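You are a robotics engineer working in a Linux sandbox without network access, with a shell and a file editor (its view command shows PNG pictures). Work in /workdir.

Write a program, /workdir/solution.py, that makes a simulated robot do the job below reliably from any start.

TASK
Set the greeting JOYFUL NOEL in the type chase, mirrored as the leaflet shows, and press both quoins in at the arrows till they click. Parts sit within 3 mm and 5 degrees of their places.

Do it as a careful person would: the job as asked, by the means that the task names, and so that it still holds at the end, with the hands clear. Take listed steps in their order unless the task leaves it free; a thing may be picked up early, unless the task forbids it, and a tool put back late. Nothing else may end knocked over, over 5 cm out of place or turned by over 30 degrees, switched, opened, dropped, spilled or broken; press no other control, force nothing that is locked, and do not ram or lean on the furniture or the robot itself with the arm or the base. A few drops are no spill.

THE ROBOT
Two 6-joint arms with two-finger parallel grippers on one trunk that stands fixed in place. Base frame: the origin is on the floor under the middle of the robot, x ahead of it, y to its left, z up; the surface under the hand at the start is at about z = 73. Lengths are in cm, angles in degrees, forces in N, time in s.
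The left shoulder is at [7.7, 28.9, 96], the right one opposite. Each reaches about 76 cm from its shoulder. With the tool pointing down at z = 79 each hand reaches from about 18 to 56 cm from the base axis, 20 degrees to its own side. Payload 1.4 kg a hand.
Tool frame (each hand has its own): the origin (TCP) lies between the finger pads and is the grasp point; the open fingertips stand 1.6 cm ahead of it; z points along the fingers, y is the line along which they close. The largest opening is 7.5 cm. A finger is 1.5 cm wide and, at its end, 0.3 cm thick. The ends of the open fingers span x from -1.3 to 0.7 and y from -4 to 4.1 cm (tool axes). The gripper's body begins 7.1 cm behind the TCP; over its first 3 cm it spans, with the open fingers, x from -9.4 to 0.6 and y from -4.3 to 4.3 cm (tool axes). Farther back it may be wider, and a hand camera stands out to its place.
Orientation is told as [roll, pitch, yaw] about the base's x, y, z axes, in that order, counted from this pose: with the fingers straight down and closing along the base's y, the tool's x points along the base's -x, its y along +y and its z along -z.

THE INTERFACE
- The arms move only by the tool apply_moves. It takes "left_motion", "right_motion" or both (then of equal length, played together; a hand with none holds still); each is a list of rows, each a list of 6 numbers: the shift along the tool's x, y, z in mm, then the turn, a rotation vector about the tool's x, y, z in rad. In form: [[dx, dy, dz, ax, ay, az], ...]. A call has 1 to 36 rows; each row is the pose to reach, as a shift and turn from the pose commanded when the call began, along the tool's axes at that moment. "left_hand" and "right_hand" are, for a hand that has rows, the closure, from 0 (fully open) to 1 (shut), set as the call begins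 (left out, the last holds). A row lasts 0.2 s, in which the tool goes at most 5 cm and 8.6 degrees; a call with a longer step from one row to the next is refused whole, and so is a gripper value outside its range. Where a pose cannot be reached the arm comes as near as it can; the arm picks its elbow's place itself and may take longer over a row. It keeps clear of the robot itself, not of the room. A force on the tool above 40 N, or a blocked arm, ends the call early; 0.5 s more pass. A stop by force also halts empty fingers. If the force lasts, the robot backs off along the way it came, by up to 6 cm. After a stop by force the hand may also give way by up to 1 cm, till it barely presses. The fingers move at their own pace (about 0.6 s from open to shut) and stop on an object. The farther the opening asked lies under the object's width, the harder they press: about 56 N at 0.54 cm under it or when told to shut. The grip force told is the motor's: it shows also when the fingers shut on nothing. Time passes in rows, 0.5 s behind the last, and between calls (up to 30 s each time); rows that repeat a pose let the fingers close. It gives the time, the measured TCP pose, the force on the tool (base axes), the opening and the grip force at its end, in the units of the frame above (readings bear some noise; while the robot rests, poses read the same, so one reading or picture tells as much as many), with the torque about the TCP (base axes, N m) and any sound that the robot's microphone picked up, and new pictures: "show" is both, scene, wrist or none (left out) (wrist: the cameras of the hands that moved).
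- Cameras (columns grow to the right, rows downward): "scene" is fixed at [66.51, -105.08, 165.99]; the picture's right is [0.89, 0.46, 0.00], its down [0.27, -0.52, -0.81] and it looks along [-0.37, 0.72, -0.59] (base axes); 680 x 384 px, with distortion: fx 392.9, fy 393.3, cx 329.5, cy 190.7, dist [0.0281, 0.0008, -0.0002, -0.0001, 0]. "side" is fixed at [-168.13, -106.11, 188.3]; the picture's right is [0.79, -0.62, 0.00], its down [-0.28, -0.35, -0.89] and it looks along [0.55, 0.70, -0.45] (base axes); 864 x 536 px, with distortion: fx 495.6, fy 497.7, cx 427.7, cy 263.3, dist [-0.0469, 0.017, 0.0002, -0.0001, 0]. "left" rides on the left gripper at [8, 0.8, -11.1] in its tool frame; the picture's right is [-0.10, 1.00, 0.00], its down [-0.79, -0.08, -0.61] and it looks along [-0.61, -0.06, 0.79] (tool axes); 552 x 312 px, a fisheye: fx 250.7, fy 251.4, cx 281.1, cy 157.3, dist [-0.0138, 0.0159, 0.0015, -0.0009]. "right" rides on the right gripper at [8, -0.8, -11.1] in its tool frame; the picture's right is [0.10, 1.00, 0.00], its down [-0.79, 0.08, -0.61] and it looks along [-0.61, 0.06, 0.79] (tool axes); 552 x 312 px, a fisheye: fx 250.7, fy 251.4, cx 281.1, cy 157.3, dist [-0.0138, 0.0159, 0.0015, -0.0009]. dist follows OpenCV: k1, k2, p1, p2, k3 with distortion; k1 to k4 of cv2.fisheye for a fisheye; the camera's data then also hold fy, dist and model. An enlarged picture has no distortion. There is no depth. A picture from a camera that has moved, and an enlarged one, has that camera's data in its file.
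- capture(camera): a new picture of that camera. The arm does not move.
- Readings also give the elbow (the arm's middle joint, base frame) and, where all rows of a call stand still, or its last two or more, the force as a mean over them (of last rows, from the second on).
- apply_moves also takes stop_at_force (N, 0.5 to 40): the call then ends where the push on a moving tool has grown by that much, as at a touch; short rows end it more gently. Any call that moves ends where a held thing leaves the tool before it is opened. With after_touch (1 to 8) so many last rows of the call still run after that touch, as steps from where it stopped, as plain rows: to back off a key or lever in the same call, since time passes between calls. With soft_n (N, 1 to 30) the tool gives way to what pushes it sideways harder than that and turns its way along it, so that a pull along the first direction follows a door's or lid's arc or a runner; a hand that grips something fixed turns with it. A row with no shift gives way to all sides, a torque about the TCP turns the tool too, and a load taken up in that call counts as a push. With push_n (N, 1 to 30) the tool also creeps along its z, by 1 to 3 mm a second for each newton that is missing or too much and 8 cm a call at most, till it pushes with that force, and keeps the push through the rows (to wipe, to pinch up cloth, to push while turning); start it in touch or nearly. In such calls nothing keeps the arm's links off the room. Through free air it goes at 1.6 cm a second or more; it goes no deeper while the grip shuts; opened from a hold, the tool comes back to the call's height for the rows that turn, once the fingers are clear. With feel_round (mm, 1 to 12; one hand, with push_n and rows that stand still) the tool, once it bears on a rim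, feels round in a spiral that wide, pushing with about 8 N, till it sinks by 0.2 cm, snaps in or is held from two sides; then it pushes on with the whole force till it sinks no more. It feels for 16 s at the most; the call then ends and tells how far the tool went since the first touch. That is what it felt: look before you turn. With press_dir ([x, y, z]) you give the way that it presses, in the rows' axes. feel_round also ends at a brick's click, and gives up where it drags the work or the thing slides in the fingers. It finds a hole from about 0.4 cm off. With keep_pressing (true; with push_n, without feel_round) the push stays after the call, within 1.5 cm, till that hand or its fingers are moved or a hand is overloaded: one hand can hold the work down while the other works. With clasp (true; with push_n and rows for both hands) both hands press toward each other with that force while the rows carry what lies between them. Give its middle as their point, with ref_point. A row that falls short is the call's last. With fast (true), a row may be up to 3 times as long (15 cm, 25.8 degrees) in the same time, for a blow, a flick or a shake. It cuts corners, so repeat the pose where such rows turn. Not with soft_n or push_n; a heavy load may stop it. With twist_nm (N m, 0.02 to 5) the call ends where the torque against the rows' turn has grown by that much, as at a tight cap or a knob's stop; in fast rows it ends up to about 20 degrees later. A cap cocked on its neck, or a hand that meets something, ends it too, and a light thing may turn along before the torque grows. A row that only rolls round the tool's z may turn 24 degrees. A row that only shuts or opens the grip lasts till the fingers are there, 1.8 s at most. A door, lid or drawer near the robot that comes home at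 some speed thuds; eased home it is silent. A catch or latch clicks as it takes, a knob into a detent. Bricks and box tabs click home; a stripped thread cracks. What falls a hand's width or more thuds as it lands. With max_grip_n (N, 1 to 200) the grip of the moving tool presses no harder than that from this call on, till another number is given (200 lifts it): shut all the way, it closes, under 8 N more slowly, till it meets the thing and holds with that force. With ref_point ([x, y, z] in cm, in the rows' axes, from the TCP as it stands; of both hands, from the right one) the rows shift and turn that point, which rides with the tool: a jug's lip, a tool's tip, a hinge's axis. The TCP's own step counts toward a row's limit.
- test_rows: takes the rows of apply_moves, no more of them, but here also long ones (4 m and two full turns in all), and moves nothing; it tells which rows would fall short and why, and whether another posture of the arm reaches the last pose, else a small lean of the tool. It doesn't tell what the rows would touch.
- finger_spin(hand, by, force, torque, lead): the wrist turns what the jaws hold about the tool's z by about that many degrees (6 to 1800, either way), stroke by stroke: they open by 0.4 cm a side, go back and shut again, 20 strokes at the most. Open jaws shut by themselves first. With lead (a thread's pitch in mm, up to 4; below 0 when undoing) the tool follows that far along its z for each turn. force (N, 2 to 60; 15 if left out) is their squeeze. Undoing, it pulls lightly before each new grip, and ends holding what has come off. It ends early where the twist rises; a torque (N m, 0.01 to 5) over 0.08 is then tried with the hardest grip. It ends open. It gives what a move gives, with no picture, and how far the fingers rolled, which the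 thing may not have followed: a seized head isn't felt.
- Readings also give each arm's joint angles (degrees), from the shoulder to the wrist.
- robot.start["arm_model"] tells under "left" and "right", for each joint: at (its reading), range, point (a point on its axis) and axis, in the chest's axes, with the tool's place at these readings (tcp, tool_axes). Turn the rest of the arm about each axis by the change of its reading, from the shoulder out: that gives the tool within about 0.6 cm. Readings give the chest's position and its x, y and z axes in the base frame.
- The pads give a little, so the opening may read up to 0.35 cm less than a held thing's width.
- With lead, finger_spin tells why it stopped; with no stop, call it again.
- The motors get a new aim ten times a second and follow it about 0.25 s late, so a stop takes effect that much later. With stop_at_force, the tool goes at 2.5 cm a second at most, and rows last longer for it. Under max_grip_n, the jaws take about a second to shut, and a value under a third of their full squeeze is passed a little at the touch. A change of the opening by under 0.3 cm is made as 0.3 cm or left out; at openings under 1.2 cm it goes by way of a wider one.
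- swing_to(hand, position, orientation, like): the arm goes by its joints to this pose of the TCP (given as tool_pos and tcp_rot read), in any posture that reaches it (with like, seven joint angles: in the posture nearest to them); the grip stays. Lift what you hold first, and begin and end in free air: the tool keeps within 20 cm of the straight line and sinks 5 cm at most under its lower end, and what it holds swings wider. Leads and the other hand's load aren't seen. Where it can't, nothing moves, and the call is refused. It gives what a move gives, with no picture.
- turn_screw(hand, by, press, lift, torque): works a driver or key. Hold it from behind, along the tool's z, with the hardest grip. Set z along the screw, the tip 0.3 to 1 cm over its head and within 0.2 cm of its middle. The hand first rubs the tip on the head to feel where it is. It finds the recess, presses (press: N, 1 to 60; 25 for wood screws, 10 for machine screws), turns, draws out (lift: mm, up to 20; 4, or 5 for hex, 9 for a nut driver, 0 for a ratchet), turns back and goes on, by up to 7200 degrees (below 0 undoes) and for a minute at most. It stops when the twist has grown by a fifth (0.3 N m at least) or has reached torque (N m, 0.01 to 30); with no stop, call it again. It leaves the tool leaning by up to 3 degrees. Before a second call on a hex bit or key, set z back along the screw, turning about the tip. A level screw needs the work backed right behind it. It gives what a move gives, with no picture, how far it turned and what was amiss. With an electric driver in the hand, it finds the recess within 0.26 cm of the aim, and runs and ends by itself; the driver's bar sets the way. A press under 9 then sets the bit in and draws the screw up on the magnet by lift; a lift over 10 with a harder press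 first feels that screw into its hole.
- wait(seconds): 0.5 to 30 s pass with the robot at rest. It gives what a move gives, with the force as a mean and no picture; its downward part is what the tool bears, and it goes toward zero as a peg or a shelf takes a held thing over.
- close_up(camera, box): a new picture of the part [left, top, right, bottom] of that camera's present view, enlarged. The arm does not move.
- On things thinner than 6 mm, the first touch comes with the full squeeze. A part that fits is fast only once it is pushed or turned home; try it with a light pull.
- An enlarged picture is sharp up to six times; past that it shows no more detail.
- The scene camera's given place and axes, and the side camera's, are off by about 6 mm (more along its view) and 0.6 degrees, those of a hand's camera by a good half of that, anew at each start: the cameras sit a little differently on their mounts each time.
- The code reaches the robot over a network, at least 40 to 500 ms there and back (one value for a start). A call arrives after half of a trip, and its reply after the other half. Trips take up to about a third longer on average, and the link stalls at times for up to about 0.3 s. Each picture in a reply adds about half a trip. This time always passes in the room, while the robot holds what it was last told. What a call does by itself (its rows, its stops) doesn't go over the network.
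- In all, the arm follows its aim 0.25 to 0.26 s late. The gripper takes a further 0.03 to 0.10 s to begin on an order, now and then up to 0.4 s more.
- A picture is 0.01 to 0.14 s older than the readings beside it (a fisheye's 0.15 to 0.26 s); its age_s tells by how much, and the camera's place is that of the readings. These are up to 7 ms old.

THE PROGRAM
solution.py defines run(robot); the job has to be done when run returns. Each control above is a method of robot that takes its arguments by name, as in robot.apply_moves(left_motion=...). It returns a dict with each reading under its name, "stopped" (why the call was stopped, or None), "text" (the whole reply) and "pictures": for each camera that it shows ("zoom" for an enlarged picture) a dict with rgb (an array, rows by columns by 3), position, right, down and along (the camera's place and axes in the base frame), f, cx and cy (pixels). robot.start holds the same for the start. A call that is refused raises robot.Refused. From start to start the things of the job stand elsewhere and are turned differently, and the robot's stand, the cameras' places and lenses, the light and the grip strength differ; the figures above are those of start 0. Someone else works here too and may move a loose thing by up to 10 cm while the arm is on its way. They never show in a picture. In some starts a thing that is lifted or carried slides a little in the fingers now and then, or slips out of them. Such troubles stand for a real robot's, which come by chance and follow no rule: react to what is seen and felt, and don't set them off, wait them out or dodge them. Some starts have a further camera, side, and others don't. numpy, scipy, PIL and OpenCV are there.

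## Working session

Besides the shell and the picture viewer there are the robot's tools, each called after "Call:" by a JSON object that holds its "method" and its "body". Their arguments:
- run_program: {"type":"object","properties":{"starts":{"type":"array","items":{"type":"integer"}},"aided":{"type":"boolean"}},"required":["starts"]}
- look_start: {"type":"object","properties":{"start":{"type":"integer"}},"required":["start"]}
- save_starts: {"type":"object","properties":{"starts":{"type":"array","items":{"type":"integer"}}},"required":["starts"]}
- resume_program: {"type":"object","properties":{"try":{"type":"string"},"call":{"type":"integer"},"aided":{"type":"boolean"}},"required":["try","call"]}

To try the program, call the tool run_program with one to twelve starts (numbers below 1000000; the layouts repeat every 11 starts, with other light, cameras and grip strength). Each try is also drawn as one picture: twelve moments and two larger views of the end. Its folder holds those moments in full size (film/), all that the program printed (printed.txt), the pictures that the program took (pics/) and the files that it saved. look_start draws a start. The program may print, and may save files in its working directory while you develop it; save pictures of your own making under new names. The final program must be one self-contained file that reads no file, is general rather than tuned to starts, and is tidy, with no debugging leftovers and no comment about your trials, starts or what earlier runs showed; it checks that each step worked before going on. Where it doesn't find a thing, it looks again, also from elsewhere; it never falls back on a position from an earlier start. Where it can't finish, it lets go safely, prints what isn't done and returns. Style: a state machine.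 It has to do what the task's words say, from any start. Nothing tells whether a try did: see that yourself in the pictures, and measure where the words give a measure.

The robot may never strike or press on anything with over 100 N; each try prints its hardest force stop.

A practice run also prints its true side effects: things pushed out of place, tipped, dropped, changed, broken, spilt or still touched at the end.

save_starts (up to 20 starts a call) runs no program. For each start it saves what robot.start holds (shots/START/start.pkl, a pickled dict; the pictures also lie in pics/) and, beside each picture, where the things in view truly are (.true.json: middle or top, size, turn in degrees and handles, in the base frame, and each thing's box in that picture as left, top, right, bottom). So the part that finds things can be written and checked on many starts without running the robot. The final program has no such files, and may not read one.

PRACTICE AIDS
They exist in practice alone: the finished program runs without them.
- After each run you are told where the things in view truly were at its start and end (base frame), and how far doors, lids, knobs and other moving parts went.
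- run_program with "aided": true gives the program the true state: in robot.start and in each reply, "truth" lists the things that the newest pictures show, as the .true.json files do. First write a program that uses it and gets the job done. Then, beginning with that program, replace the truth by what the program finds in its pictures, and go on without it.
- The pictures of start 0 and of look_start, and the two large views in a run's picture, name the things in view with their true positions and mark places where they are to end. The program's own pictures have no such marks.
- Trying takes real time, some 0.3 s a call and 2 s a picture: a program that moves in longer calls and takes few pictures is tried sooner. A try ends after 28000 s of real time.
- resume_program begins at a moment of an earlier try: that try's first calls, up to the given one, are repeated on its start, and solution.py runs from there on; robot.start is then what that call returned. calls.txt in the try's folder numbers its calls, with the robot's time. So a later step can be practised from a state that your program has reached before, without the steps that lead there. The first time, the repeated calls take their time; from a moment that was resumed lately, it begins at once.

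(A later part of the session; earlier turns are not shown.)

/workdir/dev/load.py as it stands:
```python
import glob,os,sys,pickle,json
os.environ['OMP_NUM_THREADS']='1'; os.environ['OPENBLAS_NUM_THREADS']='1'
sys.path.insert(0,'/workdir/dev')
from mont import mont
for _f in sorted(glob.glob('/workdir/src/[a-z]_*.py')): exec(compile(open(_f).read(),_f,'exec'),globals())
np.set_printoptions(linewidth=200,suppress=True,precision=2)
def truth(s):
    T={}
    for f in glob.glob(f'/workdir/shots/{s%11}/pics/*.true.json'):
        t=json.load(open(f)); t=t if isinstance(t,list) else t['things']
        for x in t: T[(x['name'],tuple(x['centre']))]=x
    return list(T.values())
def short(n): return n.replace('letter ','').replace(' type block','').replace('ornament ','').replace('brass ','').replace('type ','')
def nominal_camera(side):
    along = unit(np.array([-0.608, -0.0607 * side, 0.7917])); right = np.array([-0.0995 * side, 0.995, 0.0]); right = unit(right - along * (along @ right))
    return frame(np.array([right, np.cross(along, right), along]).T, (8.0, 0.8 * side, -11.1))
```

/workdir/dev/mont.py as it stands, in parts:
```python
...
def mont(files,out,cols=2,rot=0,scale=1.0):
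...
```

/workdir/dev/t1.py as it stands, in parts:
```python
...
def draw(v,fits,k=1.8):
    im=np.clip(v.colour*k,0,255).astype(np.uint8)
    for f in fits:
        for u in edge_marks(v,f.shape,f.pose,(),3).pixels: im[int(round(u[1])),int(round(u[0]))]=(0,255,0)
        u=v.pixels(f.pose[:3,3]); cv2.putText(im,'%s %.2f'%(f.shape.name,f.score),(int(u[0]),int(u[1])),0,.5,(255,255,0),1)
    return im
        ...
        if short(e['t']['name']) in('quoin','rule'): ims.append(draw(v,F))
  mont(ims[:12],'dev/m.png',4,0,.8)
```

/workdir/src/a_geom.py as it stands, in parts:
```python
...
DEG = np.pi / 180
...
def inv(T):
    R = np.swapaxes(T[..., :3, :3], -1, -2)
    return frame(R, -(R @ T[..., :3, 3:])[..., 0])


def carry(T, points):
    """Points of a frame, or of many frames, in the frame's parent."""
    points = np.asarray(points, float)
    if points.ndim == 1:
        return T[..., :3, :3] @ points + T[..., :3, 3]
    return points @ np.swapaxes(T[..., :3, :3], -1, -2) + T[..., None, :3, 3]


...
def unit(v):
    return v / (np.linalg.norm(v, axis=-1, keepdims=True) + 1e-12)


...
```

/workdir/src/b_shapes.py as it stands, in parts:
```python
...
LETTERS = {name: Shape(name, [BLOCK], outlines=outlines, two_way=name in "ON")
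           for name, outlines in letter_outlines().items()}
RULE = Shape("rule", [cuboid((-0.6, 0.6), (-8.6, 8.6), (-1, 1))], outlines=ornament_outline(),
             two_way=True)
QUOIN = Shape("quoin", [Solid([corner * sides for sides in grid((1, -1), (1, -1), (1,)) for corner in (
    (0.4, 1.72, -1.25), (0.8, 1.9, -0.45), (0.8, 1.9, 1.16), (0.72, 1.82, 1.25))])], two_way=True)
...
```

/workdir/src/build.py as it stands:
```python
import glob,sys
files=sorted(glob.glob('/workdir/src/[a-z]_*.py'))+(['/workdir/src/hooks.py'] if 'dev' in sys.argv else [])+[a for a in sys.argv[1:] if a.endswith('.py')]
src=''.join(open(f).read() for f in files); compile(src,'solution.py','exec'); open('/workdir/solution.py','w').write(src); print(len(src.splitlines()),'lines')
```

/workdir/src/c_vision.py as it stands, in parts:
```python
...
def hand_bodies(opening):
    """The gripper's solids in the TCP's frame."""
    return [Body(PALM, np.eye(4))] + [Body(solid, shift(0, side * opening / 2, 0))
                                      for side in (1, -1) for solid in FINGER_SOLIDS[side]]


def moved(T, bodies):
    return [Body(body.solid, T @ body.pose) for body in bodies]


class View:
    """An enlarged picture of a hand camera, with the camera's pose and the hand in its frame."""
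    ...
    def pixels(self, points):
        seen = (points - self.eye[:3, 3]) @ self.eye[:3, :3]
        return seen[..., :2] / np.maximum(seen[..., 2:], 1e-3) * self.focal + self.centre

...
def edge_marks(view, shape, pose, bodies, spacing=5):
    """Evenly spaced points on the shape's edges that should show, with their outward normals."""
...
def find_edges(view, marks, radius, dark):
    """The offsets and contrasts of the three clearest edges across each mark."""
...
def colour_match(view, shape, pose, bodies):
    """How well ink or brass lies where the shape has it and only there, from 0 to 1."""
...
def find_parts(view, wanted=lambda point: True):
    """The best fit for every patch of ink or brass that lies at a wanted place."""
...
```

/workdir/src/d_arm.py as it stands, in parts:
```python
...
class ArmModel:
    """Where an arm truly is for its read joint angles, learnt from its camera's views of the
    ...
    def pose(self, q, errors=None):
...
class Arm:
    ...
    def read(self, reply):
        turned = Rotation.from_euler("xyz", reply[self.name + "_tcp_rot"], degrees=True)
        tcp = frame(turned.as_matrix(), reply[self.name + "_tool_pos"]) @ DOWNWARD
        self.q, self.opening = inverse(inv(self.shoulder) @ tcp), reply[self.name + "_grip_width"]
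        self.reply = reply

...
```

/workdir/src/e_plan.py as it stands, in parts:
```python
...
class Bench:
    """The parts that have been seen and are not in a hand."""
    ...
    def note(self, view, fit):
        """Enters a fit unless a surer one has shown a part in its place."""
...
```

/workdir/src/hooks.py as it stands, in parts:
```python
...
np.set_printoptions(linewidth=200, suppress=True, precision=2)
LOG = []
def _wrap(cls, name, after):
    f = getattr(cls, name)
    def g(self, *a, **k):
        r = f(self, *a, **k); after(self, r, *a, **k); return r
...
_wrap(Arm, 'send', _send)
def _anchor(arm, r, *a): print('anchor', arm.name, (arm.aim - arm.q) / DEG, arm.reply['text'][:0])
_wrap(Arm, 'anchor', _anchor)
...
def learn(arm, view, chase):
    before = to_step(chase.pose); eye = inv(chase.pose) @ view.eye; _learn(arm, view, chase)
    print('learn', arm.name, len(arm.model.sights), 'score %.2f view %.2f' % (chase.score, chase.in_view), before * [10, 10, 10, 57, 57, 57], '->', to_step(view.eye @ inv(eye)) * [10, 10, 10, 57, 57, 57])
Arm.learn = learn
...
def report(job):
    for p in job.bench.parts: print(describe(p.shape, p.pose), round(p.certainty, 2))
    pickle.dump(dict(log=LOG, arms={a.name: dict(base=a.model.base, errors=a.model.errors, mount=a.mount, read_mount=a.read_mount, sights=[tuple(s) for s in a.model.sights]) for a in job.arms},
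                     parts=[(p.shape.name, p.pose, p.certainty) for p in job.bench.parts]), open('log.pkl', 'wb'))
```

```bash
cd /workdir; python - <<'E'
p='src/hooks.py'; s=open(p).read()
s=s.replace("LOG = []\n","LOG = []\ndef trace(*a):\n    with open('trace.txt', 'a') as f: print(*a, file=f)\n").replace(": print('",": trace('").replace("    print('learn'","    trace('learn'").replace("parts: print(","parts: trace(")
open(p,'w').write(s)
E
python src/build.py dev
python - <<'E'
exec(open('/workdir/dev/load.py').read())
D=pickle.load(open('/workdir/runs/011_start2/log.pkl','rb'))
print(open('/workdir/runs/011_start2/printed.txt').read()[:1200])
for e in D['log']:
    if e['kind']=='move': print(e['arm'],len(e['aims']),(e['aims'][-1]-e['q'])/DEG)
E
```

```text
1157 lines
anchor left [ 0.08 -0.03 -0.03  0.06  0.    0.08] 
anchor right [-0.03  0.25 -0.3   0.28  0.03 -0.03] 
mount left True [ 3.47 -3.19  0.34  0.05  0.07 -0.1 ]
learn left 1 score 0.69 view 0.95 [-14.69 -25.33 -14.1   -3.19   2.5    0.65] -> [-0.12  0.06  0.27 -0.3   0.18 -0.08]
learn left 2 score 0.66 view 0.86 [ 0.96 -1.33 -0.43 -0.11  0.17 -0.15] -> [ 0.    0.04 -0.03 -0.11  0.12 -0.  ]
learn left 3 score 0.65 view 0.89 [ 2.81  0.05  2.61 -0.34  0.56  0.  ] -> [-0.15  0.03  0.19  0.03  0.2   0.01]
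learn left 4 score 0.57 view 0.98 [-1.45  2.63 -4.06  0.24 -0.69 -0.07] -> [ 0.02  0.01 -0.26 -0.19 -0.43  0.05]
learn left 5 score 0.71 view 0.99 [-1.38 -2.07 -2.13  0.24  0.74 -0.12] -> [-0.5   0.05  0.32  0.09  0.27  0.01]
learn left 6 score 0.74 view 0.99 [-0.2  -2.52 -0.84 -0.5   0.6  -0.34] -> [-0.18 -0.12  0.01 -0.22  0.25 -0.25]
learn left 7 score 0.74 view 0.84 [ 0.56  1.97 -0.74 -0.12  0.12 -0.03] -> [ 0.41  0.58 -0.49 -0.2   0.1  -0.15]
learn left 8 score 0.80 view 0.95 [-2.32  2.72 -4.57  1.15  0.03  0.18] -> [-0.12  1.72 -0.19  0.53  0.04  0.44]
learn left 9 score 0.70 view 0.64 [-0.16 -0.86 -1.01  0.36 -0.13 -0.13] -> [ 0.25 -0.42 -0.84  0.27 -0.19 -0.1 ]
learn left 10 score 
left 10 [ 0.12 -0.32  0.1  -0.23  0.18 -0.2 ]
right 10 [-0.11  0.11  0.13 -0.63 -0.35  0.31]
left 9 [ 0.28 -0.04 -0.02 -0.3  -0.12  0.28]
left 27 [-0.1   0.09  0.48 -0.29 -0.28  0.35]
left 6 [ 0.21  0.61 -0.94  0.52  0.07  0.39]
left 18 [ 0.04 -0.63  0.48 -0.62 -0.09 -0.44]
left 22 [-0.01 -0.56  0.53 -0.41  0.16 -0.38]
left 21 [-0.14 -0.41  0.12 -0.15 -0.3   0.27]
left 9 [-0.06  0.47 -0.28  0.25 -0.14 -0.21]
left 6 [ 0.07 -0.25 -0.41  0.28  0.39  0.22]
left 8 [ 0.16 -0.27  0.11 -0.18  0.13 -0.01]
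left 15 [ 0.09  0.24 -0.08  0.01  0.3   0.08]
left 11 [-0.21  0.21  0.    0.11 -0.24 -0.42]
left 6 [-0.06 -0.82  0.83 -0.81 -0.07  0.34]
left 9 [ 0.18 -0.48  0.46 -0.12  0.24  0.36]
left 20 [ 0.14 -0.22 -0.37  0.04  0.1  -0.28]
right 10 [ 0.03 -0.03 -0.09 -0.14  0.3  -0.07]
right 27 [-0.08  0.26 -0.38  0.22  0.26 -0.51]
right 6 [-0.01  0.12  0.31 -0.15 -0.32 -0.44]
right 17 [-0.03 -0.47  0.12 -0.08 -0.17  0.13]
right 16 [ 0.16  0.65 -1.12  0.96  0.37  0.55]
right 15 [-0.01  0.14 -0.42  0.08 -0.34  0.21]
right 20 [ 0.11 -0.37  0.3  -0.45  0.29 -0.19]
right 9 [-0.17  0.39 -0.08  0.05 -0.38 -0.3 ]
right 12 [ 0.12 -0.27 -0.2   0.23  0.2   0.19]
right 8 [ 0.11 -0.25  0.38 -0.36 -0.22 -0.06]
right 15 [-0.25 -0.03  0.22 -0.08 -0.24 -0.45]
right 11 [ 0.05  1.34 -2.43  0.99  0.44  0.3 ]
right 6 [ 0.04 -0.93  0.94 -0.59 -0.21 -0.22]
right 9 [-0.05 -0.69  0.32  0.1  -0.3  -0.13]
right 20 [-0.18 -0.3  -0.14  0.1   0.16  0.14]
```

Call:
{"method": "run_program", "body": {"starts": [0,1,3,4,5,6,7,8,9,10]}}

```text
start 0: the program ran to its end; ended at 122 s after 71 calls; force stops 0; side effects: none; picture: runs/012_start0/film.png
truly, at the start (base frame, cm): letter j type block middle [55.9, 11.5, 75.1], turned 15.0 degrees; letter o type block middle [66.3, -7.5, 75.1], turned -19.0 degrees; letter y type block middle [44.9, 13.9, 75.1], turned -12.0 degrees; letter f type block middle [39.0, -23.2, 74.9], turned -116.0 degrees; letter u type block middle [52.2, -22.5, 75.1], turned -54.0 degrees; letter l type block middle [65.5, 16.6, 75.1], turned 4.0 degrees; star type block middle [64.1, -22.3, 75.1], turned -122.0 degrees; letter n type block middle [38.8, 8.2, 74.8], turned 98.0 degrees; letter o type block middle [65.5, 1.5, 75.1], turned 7.0 degrees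; letter e type block middle [43.9, 0.2, 75.1], turned 120.0 degrees; letter l type block middle [44.6, -30.1, 75.1], turned 0.0 degrees; star type block middle [42.3, -5.4, 75.1], turned -138.0 degrees; ornament rule middle [56.7, 24.5, 75.1], turned -22.0 degrees; brass quoin middle [58.1, -27.9, 74.7], turned 53.0 degrees; brass quoin middle [65.3, -34.1, 74.7], turned -22.0 degrees; type chase middle [54.7, -7.0, 74.7], turned -90.0 degrees
truly, at the end (base frame, cm): letter j type block middle [55.9, 11.5, 75.1], turned 15.0 degrees; letter o type block middle [66.3, -7.5, 75.1], turned -19.0 degrees; letter y type block middle [44.9, 13.9, 75.1], turned -12.0 degrees; letter f type block middle [39.0, -23.2, 74.9], turned -116.0 degrees; letter u type block middle [52.2, -22.5, 75.1], turned -54.0 degrees; letter l type block middle [65.5, 16.6, 75.1], turned 4.0 degrees; star type block middle [64.1, -22.3, 75.1], turned -122.0 degrees; letter n type block middle [38.8, 8.2, 74.8], turned 98.0 degrees; letter o type block middle [65.5, 1.5, 75.1], turned 7.0 degrees; letter e type block middle [43.9, 0.2, 75.1], turned 120.0 degrees; letter l type block middle [44.6, -30.1, 75.1], turned 0.0 degrees; star type block middle [42.3, -5.4, 75.1], turned -138.0 degrees; ornament rule middle [56.7, 24.5, 75.1], turned -22.0 degrees; brass quoin middle [58.1, -27.9, 74.7], turned 53.0 degrees; brass quoin middle [65.3, -34.1, 74.7], turned -22.0 degrees

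start 1: the program ran to its end; ended at 119 s after 73 calls; force stops 0; side effects: none; picture: runs/012_start1/film.png
truly, at the start (base frame, cm): letter j type block middle [39.0, 3.8, 74.9], turned -52.0 degrees; letter o type block middle [45.1, -10.5, 75.1], turned -178.0 degrees; letter y type block middle [46.9, 21.1, 75.1], turned -87.0 degrees; letter f type block middle [54.6, -22.7, 75.1], turned -29.0 degrees; letter u type block middle [46.1, -21.9, 75.1], turned 65.0 degrees; letter l type block middle [42.0, 12.5, 75.1], turned -62.0 degrees; star type block middle [38.4, -28.4, 74.6], turned 0.0 degrees; letter n type block middle [42.1, -2.4, 75.1], turned -118.0 degrees; letter o type block middle [62.1, -35.7, 74.7], turned 28.0 degrees; letter e type block middle [43.6, 31.2, 74.7], turned 163.0 degrees; letter l type block middle [63.2, -22.0, 75.1], turned -108.0 degrees; star type block middle [69.8, 24.2, 75.1], turned -110.0 degrees; ornament rule middle [57.8, 27.2, 75.1], turned -64.0 degrees; brass quoin middle [66.6, -9.9, 74.7], turned -162.0 degrees; brass quoin middle [66.4, -27.9, 74.7], turned 109.0 degrees
truly, at the end (base frame, cm): letter j type block middle [39.0, 3.8, 74.9], turned -52.0 degrees; letter o type block middle [45.1, -10.5, 75.1], turned -178.0 degrees; letter y type block middle [46.9, 21.1, 75.1], turned -87.0 degrees; letter f type block middle [54.6, -22.7, 75.1], turned -29.0 degrees; letter u type block middle [46.1, -21.9, 75.1], turned 65.0 degrees; letter l type block middle [42.0, 12.5, 75.1], turned -62.0 degrees; star type block middle [38.4, -28.4, 74.6], turned 0.0 degrees; letter n type block middle [42.1, -2.4, 75.1], turned -118.0 degrees; letter o type block middle [62.1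, -35.7, 74.7], turned 28.0 degrees; letter e type block middle [43.6, 31.2, 74.7], turned 163.0 degrees; letter l type block middle [63.2, -22.0, 75.1], turned -108.0 degrees; star type block middle [69.8, 24.2, 75.1], turned -110.0 degrees; ornament rule middle [57.8, 27.2, 75.1], turned -64.0 degrees; brass quoin middle [66.6, -9.9, 74.7], turned -162.0 degrees; brass quoin middle [66.4, -27.9, 74.7], turned 109.0 degrees

start 3: the program ran to its end; ended at 129 s after 77 calls; force stops 0; side effects: none; picture: runs/012_start3/film.png
truly, at the start (base frame, cm): letter j type block middle [47.1, 23.8, 75.1], turned -82.0 degrees; letter o type block middle [49.0, -18.9, 75.1], turned 30.0 degrees; letter y type block middle [43.0, 11.4, 75.1], turned -9.0 degrees; letter f type block middle [48.6, -25.1, 75.1], turned -71.0 degrees; letter u type block middle [66.2, -2.9, 75.1], turned 36.0 degrees; letter l type block middle [65.1, 26.8, 75.1], turned -176.0 degrees; star type block middle [43.3, -8.2, 75.1], turned -43.0 degrees; letter n type block middle [40.0, 30.4, 75.1], turned 111.0 degrees; letter o type block middle [41.9, -25.1, 75.1], turned 48.0 degrees; letter e type block middle [43.0, 3.2, 75.1], turned -31.0 degrees; letter l type block middle [58.5, -27.8, 75.1], turned 104.0 degrees; star type block middle [47.6, 35.7, 74.9], turned 168.0 degrees; ornament rule middle [60.7, 25.5, 75.1], turned -90.0 degrees; brass quoin middle [66.0, -13.7, 74.7], turned 58.0 degrees; brass quoin middle [64.0, -27.5, 74.7], turned 170.0 degrees; type chase middle [54.7, 3.0, 74.7], turned -90.0 degrees
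truly, at the end (base frame, cm): letter j type block middle [47.1, 23.8, 75.1], turned -82.0 degrees; letter o type block middle [49.0, -18.9, 75.1], turned 30.0 degrees; letter y type block middle [43.0, 11.4, 75.1], turned -9.0 degrees; letter f type block middle [48.6, -25.1, 75.1], turned -71.0 degrees; letter u type block middle [66.2, -2.9, 75.1], turned 36.0 degrees; letter l type block middle [65.1, 26.8, 75.1], turned -176.0 degrees; star type block middle [43.3, -8.2, 75.1], turned -43.0 degrees; letter n type block middle [40.0, 30.4, 75.1], turned 111.0 degrees; letter o type block middle [41.9, -25.1, 75.1], turned 48.0 degrees; letter e type block middle [43.0, 3.2, 75.1], turned -31.0 degrees; letter l type block middle [58.5, -27.8, 75.1], turned 104.0 degrees; star type block middle [47.6, 35.7, 74.9], turned 168.0 degrees; ornament rule middle [60.7, 25.5, 75.1], turned -90.0 degrees; brass quoin middle [66.0, -13.7, 74.7], turned 58.0 degrees; brass quoin middle [64.0, -27.5, 74.7], turned 170.0 degrees

start 4: the program ran to its end; ended at 121 s after 79 calls; force stops 0; side effects: none; picture: runs/012_start4/film.png
truly, at the start (base frame, cm): letter j type block middle [51.0, 32.7, 74.3], turned 95.0 degrees; letter o type block middle [41.3, -14.1, 75.1], turned 90.0 degrees; letter y type block middle [43.0, 15.4, 75.1], turned 73.0 degrees; letter f type block middle [66.0, -21.4, 75.1], turned -157.0 degrees; letter u type block middle [38.9, -25.1, 74.9], turned -125.0 degrees; letter l type block middle [65.7, -4.8, 75.1], turned -144.0 degrees; star type block middle [55.4, -15.2, 75.1], turned -96.0 degrees; letter n type block middle [49.1, 23.1, 75.1], turned -56.0 degrees; letter o type block middle [43.1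, -31.4, 75.1], turned 127.0 degrees; letter e type block middle [55.2, 13.0, 75.1], turned 23.0 degrees; letter l type block middle [39.9, -2.1, 75.1], turned -21.0 degrees; star type block middle [43.9, 4.4, 75.1], turned -40.0 degrees; ornament rule middle [60.7, 20.5, 75.1], turned -90.0 degrees; brass quoin middle [57.8, -23.0, 74.7], turned 148.0 degrees; brass quoin middle [58.1, -33.6, 74.7], turned -74.0 degrees; type chase middle [54.7, -2.0, 74.7], turned -90.0 degrees
truly, at the end (base frame, cm): letter j type block middle [51.0, 32.7, 74.3], turned 95.0 degrees; letter o type block middle [41.3, -14.1, 75.1], turned 90.0 degrees; letter y type block middle [43.0, 15.4, 75.1], turned 73.0 degrees; letter f type block middle [66.0, -21.4, 75.1], turned -157.0 degrees; letter u type block middle [38.9, -25.1, 74.9], turned -125.0 degrees; letter l type block middle [65.7, -4.8, 75.1], turned -144.0 degrees; star type block middle [55.4, -15.2, 75.1], turned -96.0 degrees; letter n type block middle [49.1, 23.1, 75.1], turned -56.0 degrees; letter o type block middle [43.1, -31.4, 75.1], turned 127.0 degrees; letter e type block middle [55.2, 13.0, 75.1], turned 23.0 degrees; letter l type block middle [39.9, -2.1, 75.1], turned -21.0 degrees; star type block middle [43.9, 4.4, 75.1], turned -40.0 degrees; ornament rule middle [60.7, 20.5, 75.1], turned -90.0 degrees; brass quoin middle [57.8, -23.0, 74.7], turned 148.0 degrees; brass quoin middle [58.1, -33.6, 74.7], turned -74.0 degrees

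start 5: the program ran to its end; ended at 117 s after 74 calls; force stops 0; side effects: none; picture: runs/012_start5/film.png
truly, at the start (base frame, cm): letter j type block middle [40.6, 14.1, 75.1], turned -154.0 degrees; letter o type block middle [40.8, -29.2, 75.1], turned -5.0 degrees; letter y type block middle [41.9, -1.0, 75.1], turned -34.0 degrees; letter f type block middle [39.9, -13.0, 75.1], turned 58.0 degrees; letter u type block middle [67.2, -29.4, 75.1], turned -4.0 degrees; letter l type block middle [41.6, -21.5, 75.1], turned 82.0 degrees; star type block middle [55.6, -36.2, 75.1], turned -77.0 degrees; letter n type block middle [40.4, 22.1, 75.1], turned -177.0 degrees; letter o type block middle [40.2, -36.7, 75.1], turned -96.0 degrees; letter e type block middle [42.8, 5.8, 75.1], turned 13.0 degrees; letter l type block middle [67.5, -36.5, 75.1], turned 148.0 degrees; star type block middle [52.2, 23.1, 75.1], turned -86.0 degrees; ornament rule middle [62.6, 13.5, 75.1], turned 62.0 degrees; brass quoin middle [65.0, -21.7, 74.7], turned 165.0 degrees; brass quoin middle [60.6, -39.8, 74.4], turned -90.0 degrees; type chase middle [54.7, -7.0, 74.7], turned -90.0 degrees
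truly, at the end (base frame, cm): letter j type block middle [40.6, 14.1, 75.1], turned -154.0 degrees; letter o type block middle [40.8, -29.2, 75.1], turned -5.0 degrees; letter y type block middle [41.9, -1.0, 75.1], turned -34.0 degrees; letter f type block middle [39.9, -13.0, 75.1], turned 58.0 degrees; letter u type block middle [67.2, -29.4, 75.1], turned -4.0 degrees; letter l type block middle [41.6, -21.5, 75.1], turned 82.0 degrees; star type block middle [55.6, -36.2, 75.1], turned -77.0 degrees; letter n type block middle [40.4, 22.1, 75.1], turned -177.0 degrees; letter o type block middle [40.2, -36.7, 75.1], turned -96.0 degrees; letter e type block middle [42.8, 5.8, 75.1], turned 13.0 degrees; letter l type block middle [67.5, -36.5, 75.1], turned 148.0 degrees; star type block middle [52.2, 23.1, 75.1], turned -86.0 degrees; ornament rule middle [62.6, 13.5, 75.1], turned 62.0 degrees; brass quoin middle [65.0, -21.7, 74.7], turned 165.0 degrees; brass quoin middle [60.6, -39.8, 74.4], turned -90.0 degrees

start 6: the program ran to its end; ended at 117 s after 69 calls; force stops 0; side effects: none; picture: runs/012_start6/film.png
truly, at the start (base frame, cm): letter j type block middle [65.8, 32.1, 75.1], turned 34.0 degrees; letter o type block middle [42.0, -7.3, 75.1], turned -60.0 degrees; letter y type block middle [65.9, 0.4, 75.1], turned 53.0 degrees; letter f type block middle [36.9, 2.4, 74.3], turned -11.0 degrees; letter u type block middle [43.0, 9.3, 75.1], turned -83.0 degrees; letter l type block middle [55.2, 26.3, 75.1], turned -117.0 degrees; star type block middle [46.2, -26.9, 75.1], turned -114.0 degrees; letter n type block middle [65.3, 6.2, 75.1], turned -92.0 degrees; letter o type block middle [56.6, -30.2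, 74.7], turned 152.0 degrees; letter e type block middle [36.4, 29.7, 74.3], turned -18.0 degrees; letter l type block middle [38.6, -12.6, 74.7], turned 93.0 degrees; star type block middle [64.8, 23.6, 75.1], turned 80.0 degrees; ornament rule middle [50.4, 34.9, 75.1], turned 6.0 degrees; brass quoin middle [66.9, -18.5, 74.7], turned 139.0 degrees; brass quoin middle [64.2, -25.5, 74.7], turned -145.0 degrees; type chase middle [54.7, 3.0, 74.7], turned -90.0 degrees
truly, at the end (base frame, cm): letter j type block middle [65.8, 32.1, 75.1], turned 34.0 degrees; letter o type block middle [42.0, -7.3, 75.1], turned -60.0 degrees; letter y type block middle [65.9, 0.4, 75.1], turned 53.0 degrees; letter f type block middle [36.9, 2.4, 74.3], turned -11.0 degrees; letter u type block middle [43.0, 9.3, 75.1], turned -83.0 degrees; letter l type block middle [55.2, 26.3, 75.1], turned -117.0 degrees; star type block middle [46.2, -26.9, 75.1], turned -114.0 degrees; letter n type block middle [65.3, 6.2, 75.1], turned -92.0 degrees; letter o type block middle [56.6, -30.2, 74.7], turned 152.0 degrees; letter e type block middle [36.4, 29.7, 74.3], turned -18.0 degrees; letter l type block middle [38.6, -12.6, 74.7], turned 93.0 degrees; star type block middle [64.8, 23.6, 75.1], turned 80.0 degrees; ornament rule middle [50.4, 34.9, 75.1], turned 6.0 degrees; brass quoin middle [66.9, -18.5, 74.7], turned 139.0 degrees; brass quoin middle [64.2, -25.5, 74.7], turned -145.0 degrees

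start 7: the program ran to its end; ended at 121 s after 80 calls; force stops 0; side effects: none; picture: runs/012_start7/film.png
truly, at the start (base frame, cm): letter j type block middle [44.9, 41.6, 74.7], turned 38.0 degrees; letter o type block middle [41.5, -25.2, 74.7], turned -130.0 degrees; letter y type block middle [36.8, 20.3, 74.3], turned 153.0 degrees; letter f type block middle [39.8, 6.2, 75.1], turned 71.0 degrees; letter u type block middle [58.3, -25.9, 74.5], turned 75.0 degrees; letter l type block middle [56.2, 27.2, 75.1], turned -36.0 degrees; star type block middle [65.3, -25.1, 74.8], turned -30.0 degrees; letter n type block middle [54.0, 21.4, 75.1], turned 104.0 degrees; letter o type block middle [65.6, 4.7, 75.1], turned 61.0 degrees; letter e type block middle [46.2, 28.4, 75.1], turned 154.0 degrees; letter l type block middle [42.9, -17.0, 75.1], turned -162.0 degrees; star type block middle [53.3, 39.0, 75.1], turned 83.0 degrees; ornament rule middle [65.0, 38.1, 75.1], turned 125.0 degrees; brass quoin middle [61.8, -8.7, 74.7], turned 125.0 degrees; brass quoin middle [68.6, -19.0, 74.7], turned -17.0 degrees; type chase middle [54.7, 8.0, 74.7], turned -90.0 degrees
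truly, at the end (base frame, cm): letter j type block middle [44.9, 41.6, 74.7], turned 38.0 degrees; letter o type block middle [41.5, -25.2, 74.7], turned -130.0 degrees; letter y type block middle [36.8, 20.3, 74.3], turned 153.0 degrees; letter f type block middle [39.8, 6.2, 75.1], turned 71.0 degrees; letter u type block middle [58.3, -25.9, 74.5], turned 75.0 degrees; letter l type block middle [56.2, 27.2, 75.1], turned -36.0 degrees; star type block middle [65.3, -25.1, 74.8], turned -30.0 degrees; letter n type block middle [54.0, 21.4, 75.1], turned 104.0 degrees; letter o type block middle [65.6, 4.7, 75.1], turned 61.0 degrees; letter e type block middle [46.2, 28.4, 75.1], turned 154.0 degrees; letter l type block middle [42.9, -17.0, 75.1], turned -162.0 degrees; star type block middle [53.3, 39.0, 75.1], turned 83.0 degrees; ornament rule middle [65.0, 38.1, 75.1], turned 125.0 degrees; brass quoin middle [61.8, -8.7, 74.7], turned 125.0 degrees; brass quoin middle [68.6, -19.0, 74.7], turned -17.0 degrees

start 8: the program ran to its end; ended at 120 s after 78 calls; force stops 0; side effects: none; picture: runs/012_start8/film.png
truly, at the start (base frame, cm): letter j type block middle [43.2, 29.1, 75.1], turned 150.0 degrees; letter o type block middle [39.0, -22.3, 74.9], turned -81.0 degrees; letter y type block middle [40.7, 34.6, 75.1], turned -95.0 degrees; letter f type block middle [67.9, -21.3, 75.1], turned -22.0 degrees; letter u type block middle [39.1, -14.8, 74.9], turned 70.0 degrees; letter l type block middle [49.0, 33.8, 75.1], turned 102.0 degrees; star type block middle [51.3, -25.0, 74.8], turned 28.0 degrees; letter n type block middle [45.1, 39.8, 75.1], turned -93.0 degrees; letter o type block middle [41.6, -1.2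, 75.1], turned -104.0 degrees; letter e type block middle [38.6, 5.1, 74.7], turned 84.0 degrees; letter l type block middle [60.1, -24.6, 74.9], turned 130.0 degrees; star type block middle [66.0, 27.8, 75.1], turned 92.0 degrees; ornament rule middle [64.2, 36.1, 75.1], turned -18.0 degrees; brass quoin middle [66.2, -3.9, 74.7], turned 48.0 degrees; brass quoin middle [62.2, -13.8, 74.7], turned -64.0 degrees
truly, at the end (base frame, cm): letter j type block middle [43.2, 29.1, 75.1], turned 150.0 degrees; letter o type block middle [39.0, -22.3, 74.9], turned -81.0 degrees; letter y type block middle [40.7, 34.6, 75.1], turned -95.0 degrees; letter f type block middle [67.9, -21.3, 75.1], turned -22.0 degrees; letter u type block middle [39.1, -14.8, 74.9], turned 70.0 degrees; letter l type block middle [49.0, 33.8, 75.1], turned 102.0 degrees; star type block middle [51.3, -25.0, 74.8], turned 28.0 degrees; letter n type block middle [45.1, 39.8, 75.1], turned -93.0 degrees; letter o type block middle [41.6, -1.2, 75.1], turned -104.0 degrees; letter e type block middle [38.6, 5.1, 74.7], turned 84.0 degrees; letter l type block middle [60.1, -24.6, 74.9], turned 130.0 degrees; star type block middle [66.0, 27.8, 75.1], turned 92.0 degrees; ornament rule middle [64.2, 36.1, 75.1], turned -18.0 degrees; brass quoin middle [66.2, -3.9, 74.7], turned 48.0 degrees; brass quoin middle [62.2, -13.8, 74.7], turned -64.0 degrees

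start 9: the program ran to its end; ended at 122 s after 74 calls; force stops 0; side effects: none; picture: runs/012_start9/film.png
truly, at the start (base frame, cm): letter j type block middle [45.1, 20.0, 75.1], turned 8.0 degrees; letter o type block middle [68.1, -28.0, 75.1], turned 15.0 degrees; letter y type block middle [55.4, 26.5, 75.1], turned -164.0 degrees; letter f type block middle [54.3, -26.5, 75.1], turned 151.0 degrees; letter u type block middle [66.3, 2.5, 75.1], turned -115.0 degrees; letter l type block middle [40.4, 29.4, 75.1], turned 10.0 degrees; star type block middle [42.6, -36.9, 74.3], turned -151.0 degrees; letter n type block middle [53.6, 15.4, 75.1], turned 30.0 degrees; letter o type block middle [39.0, -25.4, 74.9], turned -71.0 degrees; letter e type block middle [40.3, 7.5, 75.1], turned -166.0 degrees; letter l type block middle [44.0, 1.6, 75.1], turned 67.0 degrees; star type block middle [39.1, 20.5, 74.9], turned -149.0 degrees; ornament rule middle [62.4, 18.2, 75.1], turned 68.0 degrees; brass quoin middle [65.1, -11.2, 74.7], turned -25.0 degrees; brass quoin middle [67.8, -19.0, 74.7], turned 176.0 degrees; type chase middle [54.7, -2.0, 74.7], turned -90.0 degrees
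truly, at the end (base frame, cm): letter j type block middle [45.1, 20.0, 75.1], turned 8.0 degrees; letter o type block middle [68.1, -28.0, 75.1], turned 15.0 degrees; letter y type block middle [55.4, 26.5, 75.1], turned -164.0 degrees; letter f type block middle [54.3, -26.5, 75.1], turned 151.0 degrees; letter u type block middle [66.3, 2.5, 75.1], turned -115.0 degrees; letter l type block middle [40.4, 29.4, 75.1], turned 10.0 degrees; star type block middle [42.6, -36.9, 74.3], turned -151.0 degrees; letter n type block middle [53.6, 15.4, 75.1], turned 30.0 degrees; letter o type block middle [39.0, -25.4, 74.9], turned -71.0 degrees; letter e type block middle [40.3, 7.5, 75.1], turned -166.0 degrees; letter l type block middle [44.0, 1.6, 75.1], turned 67.0 degrees; star type block middle [39.1, 20.5, 74.9], turned -149.0 degrees; ornament rule middle [62.4, 18.2, 75.1], turned 68.0 degrees; brass quoin middle [65.1, -11.2, 74.7], turned -25.0 degrees; brass quoin middle [67.8, -19.0, 74.7], turned 176.0 degrees

start 10: the program ran to its end; ended at 136 s after 71 calls; force stops 0; side effects: none; picture: runs/012_start10/film.png
truly, at the start (base frame, cm): letter j type block middle [49.1, 14.5, 75.1], turned -120.0 degrees; letter o type block middle [48.0, -28.0, 75.1], turned -147.0 degrees; letter y type block middle [39.9, -5.6, 75.1], turned -13.0 degrees; letter f type block middle [60.9, -37.4, 75.1], turned -60.0 degrees; letter u type block middle [38.5, -24.8, 74.7], turned 105.0 degrees; letter l type block middle [42.6, 1.6, 75.1], turned -135.0 degrees; star type block middle [53.7, -25.3, 75.1], turned -123.0 degrees; letter n type block middle [45.9, 26.0, 74.8], turned 37.0 degrees; letter o type block middle [45.4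, -34.1, 75.1], turned -4.0 degrees; letter e type block middle [52.0, 20.9, 75.1], turned 69.0 degrees; letter l type block middle [49.8, -39.7, 74.8], turned 174.0 degrees; star type block middle [55.3, 6.7, 75.1], turned 91.0 degrees; ornament rule middle [60.7, 15.5, 75.1], turned -90.0 degrees; brass quoin middle [62.0, -20.3, 74.7], turned -92.0 degrees; brass quoin middle [60.6, -29.5, 74.7], turned -170.0 degrees; type chase middle [54.7, -7.0, 74.7], turned -90.0 degrees
truly, at the end (base frame, cm): letter j type block middle [49.1, 14.5, 75.1], turned -120.0 degrees; letter o type block middle [48.0, -28.0, 75.1], turned -147.0 degrees; letter y type block middle [39.9, -5.6, 75.1], turned -13.0 degrees; letter f type block middle [60.9, -37.4, 75.1], turned -60.0 degrees; letter u type block middle [38.5, -24.8, 74.7], turned 105.0 degrees; letter l type block middle [42.6, 1.6, 75.1], turned -135.0 degrees; star type block middle [53.7, -25.3, 75.1], turned -123.0 degrees; letter n type block middle [45.9, 26.0, 74.8], turned 37.0 degrees; letter o type block middle [45.4, -34.1, 75.1], turned -4.0 degrees; letter e type block middle [52.0, 20.9, 75.1], turned 69.0 degrees; letter l type block middle [49.8, -39.7, 74.8], turned 174.0 degrees; star type block middle [55.3, 6.7, 75.1], turned 91.0 degrees; ornament rule middle [60.7, 15.5, 75.1], turned -90.0 degrees; brass quoin middle [62.0, -20.3, 74.7], turned -92.0 degrees; brass quoin middle [60.6, -29.5, 74.7], turned -170.0 degrees
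```

```bash
cd /workdir; cat > dev/ev.py <<'E'
exec(open('/workdir/dev/t1.py').read().split("if __name__")[0])
YC={0:-7,1:-2,2:-2,3:3,4:-2,5:-7,6:3,7:8,8:8,9:-2,10:-7}
def views(run):
    D=pickle.load(open(run+'/log.pkl','rb')); M={}
    for n,a in D['arms'].items():
        m=ArmModel(a['base']); m.errors=a['errors']; M[n]=(m,a['mount'])
    return [View(e['pic'],M[e['arm']][0].pose(e['q'])@M[e['arm']][1],moved(inv(M[e['arm']][1]),hand_bodies(e['opening']))) for e in D['log'] if e['kind']=='pic' and e['pic']['f']<500],M,D
def rundir(s): return f'runs/012_start{s}' if s!=2 else 'runs/011_start2'
def truths(s,yc=None): return [(short(t['name']).upper(),np.array(t['centre'])-[54.7,YC[s%11] if yc is None else yc,73.9],t['yaw'],t['tilt']) for t in truth(s) if 'chase' not in t['name']]
def judge(shape,pose,T):
    c=carry(pose,shape.hull.middle); t=min(T,key=lambda t:np.linalg.norm(t[1]-c)); e=c-t[1]
    tilt=np.degrees(np.arccos(np.clip(pose[2,2],-1,1))); yaw=np.degrees(np.arctan2(pose[1,0],pose[0,0]))
    if shape is RULE: yaw-=90
    per=180 if shape.two_way else 360; dy=(yaw-t[2]+per/2)%per-per/2 if t[3]<45 else 0
    return t,e,dy,tilt-t[3],shape.name.upper()==t[0] and np.linalg.norm(e)<1.5 and abs(dy)<12 and abs(tilt-t[3])<15
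if __name__=='__main__':
  for s in range(11):
    V,M,D=views(rundir(s)); S={'rule':RULE,'quoin':QUOIN,**LETTERS}
    root=M['left'][0].root()[:3,3]+M['right'][0].root()[:3,3]
    tr=open(rundir(s)+'/trace.txt').read() if s!=2 else ''
    T=truths(s); print(s,len(V),'views; root',root/2,[len(a['sights']) for a in D['arms'].values()],'mounts',[(a['mount'][:3,3]-a['read_mount'][:3,3]).round(1) for a in D['arms'].values()])
    J=[(n,c,*judge(S[n],p,T)) for n,p,c in D['parts']]; E=np.array([j[3] for j in J if j[-1]])
    print('   ok',sum(j[-1] for j in J),'min %.2f'%min([j[1] for j in J if j[-1]]+[9]),'err',np.abs(E).max(0) if len(E) else '','missing',[(t[0],t[3]) for t in T if not any(j[-1] and j[2] is t for j in J)],'false',[(j[0],round(j[1],2)) for j in J if not j[-1] and j[1]>.3])
E
python dev/ev.py 2>&1 | sed 's/np.float64//g'
```

```text
0 24 views; root [-48.85   6.92  21.88] [11, 11] mounts [array([-0.2,  0. ,  0.1]), array([-0.1, -0.1,  0.7])]
   ok 14 min 0.52 err [0.27 0.28 0.39] missing [('QUOIN', 90)] false [('star', (0.33)), ('quoin', (0.55))]
1 24 views; root [-48.26   1.88  22.13] [11, 10] mounts [array([-0.3,  0.1,  0.4]), array([-0. , -0. ,  0.4])]
   ok 14 min 0.60 err [0.3  0.33 0.35] missing [('STAR', 25)] false [('L', (0.59)), ('star', (0.67))]
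2 25 views; root [-48.53   1.63  22.07] [10, 11] mounts [array([0.2, 0.4, 0.2]), array([-0.4, -0. ,  0.6])]
   ok 15 min 0.34 err [0.37 0.8  0.76] missing [] false [('L', (0.32)), ('star', (0.35))]
3 25 views; root [-48.38  -3.06  21.94] [11, 12] mounts [array([-0.1, -0.3,  0.9]), array([0.2, 0.1, 0.1])]
   ok 14 min 0.56 err [0.16 0.27 0.53] missing [('QUOIN', 90)] false [('star', (0.35)), ('star', (0.43)), ('star', (0.35)), ('quoin', (0.46))]
4 24 views; root [-48.48   1.84  22.14] [11, 11] mounts [array([-0.2,  0.6, -0. ]), array([-0.1, -0.1,  0.8])]
   ok 15 min 0.60 err [0.5  1.02 0.31] missing [] false [('star', (0.48)), ('star', (0.36)), ('star', (0.45)), ('star', (0.35))]
5 24 views; root [-47.12   6.97  21.3 ] [11, 12] mounts [array([ 0.2, -0.2,  0.2]), array([ 0.5, -0.2, -0.2])]
   ok 15 min 0.68 err [0.52 0.3  0.56] missing [] false []
6 24 views; root [-48.21  -3.42  21.77] [11, 12] mounts [array([0.1, 0.2, 0.4]), array([-0.3,  0.3,  0.3])]
   ok 13 min 0.64 err [0.18 0.24 0.2 ] missing [('F', 90), ('E', 90)] false [('O', (0.42)), ('J', (0.43))]
7 26 views; root [-48.73  -8.12  21.78] [11, 11] mounts [array([0.5, 0.3, 0.2]), array([-0.5, -0.2,  0.7])]
   ok 14 min 0.51 err [0.41 0.23 0.4 ] missing [('Y', 90)] false [('star', (0.31))]
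8 25 views; root [-47.65  -7.97  21.79] [10, 11] mounts [array([ 0. , -0.2,  0.1]), array([0. , 0.1, 0.8])]
   ok 14 min 0.64 err [0.3  0.42 0.25] missing [('QUOIN', 90)] false [('E', (0.38)), ('quoin', (0.52))]
9 25 views; root [-49.29   1.48  22.24] [11, 12] mounts [array([-0.3, -0.3,  0.5]), array([-0.8,  0.4,  0. ])]
   ok 15 min 0.53 err [0.28 0.33 0.3 ] missing [] false []
10 25 views; root [-48.03   7.06  21.8 ] [10, 12] mounts [array([-0.1, -0.4, -0. ]), array([-0.8,  0.5,  1. ])]
   ok 15 min 0.53 err [0.37 0.54 0.53] missing [] false [('star', (0.46)), ('star', (0.44))]
```

```bash
cd /workdir; cat > dev/ev2.py <<'E'
exec(open('/workdir/dev/ev.py').read().split("if __name__")[0])
from multiprocessing import Pool
def one(s):
    cv2.setNumThreads(1)
    V,M,D=views(rundir(s)); T=truths(s); out=[]; b=Bench()
    for i,v in enumerate(V):
        for f in find_parts(v):
            t,e,dy,dt,ok=judge(f.shape,f.pose,T); d=v.eye[:3,3]-f.pose[:3,3]; b.note(v,f)
            m=edge_marks(v,f.shape,f.pose,()); o,c=find_edges(v,m,3,False); hit=((abs(o)<1)&(c>.01)).any(1)
            c=v.pixels(f.pose[:3,3]).astype(int).clip(48,503); im=draw(v,[f._replace(score=f.score)],1.6)
            raw=np.clip(v.colour*1.6,0,255).astype(np.uint8)
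            ov=raw.copy()
            for u in m.pixels: ov[int(round(u[1])),int(round(u[0]))]=(0,255,0)
            out.append(dict(s=s,i=i,n=f.shape.name,t=t,ok=ok,score=f.score,iv=f.in_view,e=e,dy=dy,dt=dt,face=unit(d)@f.pose[:3,2],px=v.focal/np.linalg.norm(d),ink=hit[m.inked].mean() if m.inked.any() else 1,body=hit[~m.inked].mean(),col=colour_match(v,f.shape,f.pose,()),im=ov[c[1]-48:c[1]+48,c[0]-48:c[0]+48],pose=f.pose))
    J=[(p.shape.name,p.certainty,*judge(p.shape,p.pose,T)) for p in b.parts]; E=np.array([j[3] for j in J if j[-1]])
    msg=' '.join(map(str,(s,'ok',sum(j[-1] for j in J),'min %.2f'%min([j[1] for j in J if j[-1]]+[9]),'err',np.abs(E).max(0),'missing',[(t[0],t[3]) for t in T if not any(j[-1] and j[2] is t for j in J)],'false',[(j[0],float(round(j[1],2))) for j in J if not j[-1]])))
    return out,msg
def sheet(L,n=40):
    ims=[]
    for d in L[:n]:
        im=cv2.resize(d['im'],None,fx=2,fy=2,interpolation=cv2.INTER_NEAREST); cv2.putText(im,'%d/%d %s>%s %.2f'%(d['s'],d['i'],d['t'][0],d['n'],d['score']),(2,12),0,.42,(255,255,0),1); ims.append(im)
    mont(ims,'dev/m.png',8)
if __name__=='__main__':
    R=Pool(2).map(one,range(11)); A=sum([r[0] for r in R],[]); pickle.dump(A,open('dev/ev2.pkl','wb'))
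    for r in R: print(r[1])
    for q in (False,True):
      for ok in (True,False):
        L=[d for d in A if d['ok']==ok and (d['n']=='quoin')==q]; print('quoin' if q else 'ink',ok,len(L),*[(k,np.quantile([d[k] for d in L],[.1,.5,.9])) for k in('score','ink','body','col','face')])
    sheet(sorted([d for d in A if not d['ok']],key=lambda d:-d['score']))
E
rm -f dev/m.png; time python dev/ev2.py; python - <<'E'
exec(open('/workdir/dev/ev.py').read().split("if __name__")[0])
S=np.array([a['mount'][:3,3]-a['read_mount'][:3,3] for s in range(11) for a in pickle.load(open(rundir(s)+'/log.pkl','rb'))['arms'].values()])
r=unit(np.array([-7.35,0,12.7])); print(S.mean(0),S.std(0),(S@r).mean(),(S@r).std(),(S@np.cross([0,1,0],r)).mean())
E
```

```text
Traceback (most recent call last):
  File "/workdir/dev/ev2.py", line 1, in <module>
    exec(open('/workdir/dev/ev.py').read().split("if __name__")[0])
    ~~~~^^^^^^^^^^^^^^^^^^^^^^^^^^^^^^^^^^^^^^^^^^^^^^^^^^^^^^^^^^^
  File "<string>", line 1
    exec(open('/workdir/dev/t1.py').read().split("
                                                 ^
SyntaxError: unterminated string literal (detected at line 1)

real	0m0.037s
user	0m0.037s
sys	0m0.000s
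Traceback (most recent call last):
  File "<stdin>", line 1, in <module>
  File "<string>", line 1
    exec(open('/workdir/dev/t1.py').read().split("
                                                 ^
SyntaxError: unterminated string literal (detected at line 1)
```

View /workdir/dev/m.png

```text
The path /workdir/dev/m.png does not exist. Please provide a valid path.
```

```bash
cd /workdir; python - <<'E'
t1=open('dev/t1.py').read(); ev=open('dev/ev.py').read()
lib=t1.split("if __name__")[0]+ev[ev.index('YC='):ev.rindex("if __name__")]
open('dev/lib.py','w').write(lib)
s=open('dev/ev2.py').read(); open('dev/ev2.py','w').write("exec(open('/workdir/dev/lib.py').read())\n"+s.split('\n',1)[1])
E
rm -f dev/m.png; time python dev/ev2.py; python - <<'E'
exec(open('/workdir/dev/lib.py').read())
S=np.array([a['mount'][:3,3]-a['read_mount'][:3,3] for s in range(11) for a in pickle.load(open(rundir(s)+'/log.pkl','rb'))['arms'].values()])
r=unit(np.array([-7.35,0,12.7])); print(S.mean(0),S.std(0),(S@r).mean(),(S@r).std(),(S@np.cross([0,1,0],r)).mean())
E
```

```text
0 ok 15 min 0.53 err [0.46 0.48 0.66] missing [] false [('J', 0.12), ('star', 0.24), ('star', 0.22), ('Y', 0.15), ('L', 0.12), ('star', 0.17), ('star', 0.32)]
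1 ok 14 min 0.59 err [0.25 0.28 0.3 ] missing [('STAR', 25)] false [('star', 0.18), ('star', 0.24), ('L', 0.61), ('star', 0.67), ('L', 0.21), ('J', 0.15)]
2 ok 15 min 0.40 err [0.37 0.62 0.79] missing [] false [('star', 0.21), ('star', 0.36), ('star', 0.1), ('star', 0.12), ('star', 0.21)]
3 ok 13 min 0.66 err [0.17 0.32 0.51] missing [('QUOIN', 90), ('QUOIN', 90)] false [('star', 0.35), ('star', 0.45), ('star', 0.29), ('star', 0.25), ('star', 0.27), ('quoin', 0.46), ('Y', 0.12), ('star', 0.35), ('quoin', 0.44)]
4 ok 15 min 0.60 err [0.43 0.46 0.23] missing [] false [('star', 0.49), ('star', 0.38), ('star', 0.45), ('Y', 0.18), ('star', 0.18), ('star', 0.39), ('Y', 0.17), ('star', 0.25)]
5 ok 15 min 0.68 err [0.52 0.26 0.56] missing [] false [('star', 0.36), ('star', 0.17), ('L', 0.24), ('Y', 0.09)]
6 ok 13 min 0.59 err [0.21 0.16 0.21] missing [('F', 90), ('E', 90)] false [('star', 0.08), ('O', 0.42), ('star', 0.25), ('J', 0.43), ('star', 0.14)]
7 ok 15 min 0.40 err [1.43 0.22 0.52] missing [('Y', 90)] false [('star', 0.11), ('L', 0.44), ('Y', 0.24), ('star', 0.31), ('star', 0.2)]
8 ok 14 min 0.64 err [0.31 0.3  0.25] missing [('QUOIN', 90)] false [('E', 0.38), ('star', 0.09), ('quoin', 0.52)]
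9 ok 15 min 0.53 err [0.51 0.44 0.32] missing [] false [('star', 0.33), ('star', 0.24), ('star', 0.1), ('O', 0.26), ('star', 0.18)]
10 ok 15 min 0.53 err [0.18 0.64 0.56] missing [] false [('star', 0.19), ('star', 0.26), ('star', 0.23), ('star', 0.27), ('star', 0.46), ('Y', 0.24), ('Y', 0.25), ('Y', 0.18), ('star', 0.22), ('star', 0.23), ('star', 0.2), ('star', 0.21), ('star', 0.44)]
ink True 885 ('score', array([0.73, 0.9 , 0.97])) ('ink', array([0.85, 1.  , 1.  ])) ('body', array([0.67, 0.85, 0.96])) ('col', array([0.89, 1.  , 1.  ])) ('face', array([0.5 , 0.74, 0.93]))
ink False 273 ('score', array([0.36, 0.54, 0.76])) ('ink', array([0.43, 0.68, 0.93])) ('body', array([0.28, 0.54, 0.82])) ('col', array([0.73, 0.9 , 1.  ])) ('face', array([0.31, 0.6 , 0.9 ]))
quoin True 178 ('score', array([0.5 , 0.7 , 0.85])) ('ink', array([1., 1., 1.])) ('body', array([0.57, 0.74, 0.87])) ('col', array([0.8, 1. , 1. ])) ('face', array([-0.61, -0.11,  0.78]))
quoin False 53 ('score', array([0.4 , 0.57, 0.73])) ('ink', array([1., 1., 1.])) ('body', array([0.46, 0.62, 0.79])) ('col', array([0.7 , 0.91, 1.  ])) ('face', array([-0.83, -0.02,  0.78]))
[-0.11  0.04  0.37] [0.33 0.28 0.34] 0.3721934548528875 0.38606575558114553 0.08643253752843687
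real	0m59.979s
user	1m52.484s
sys	0m1.418s
```

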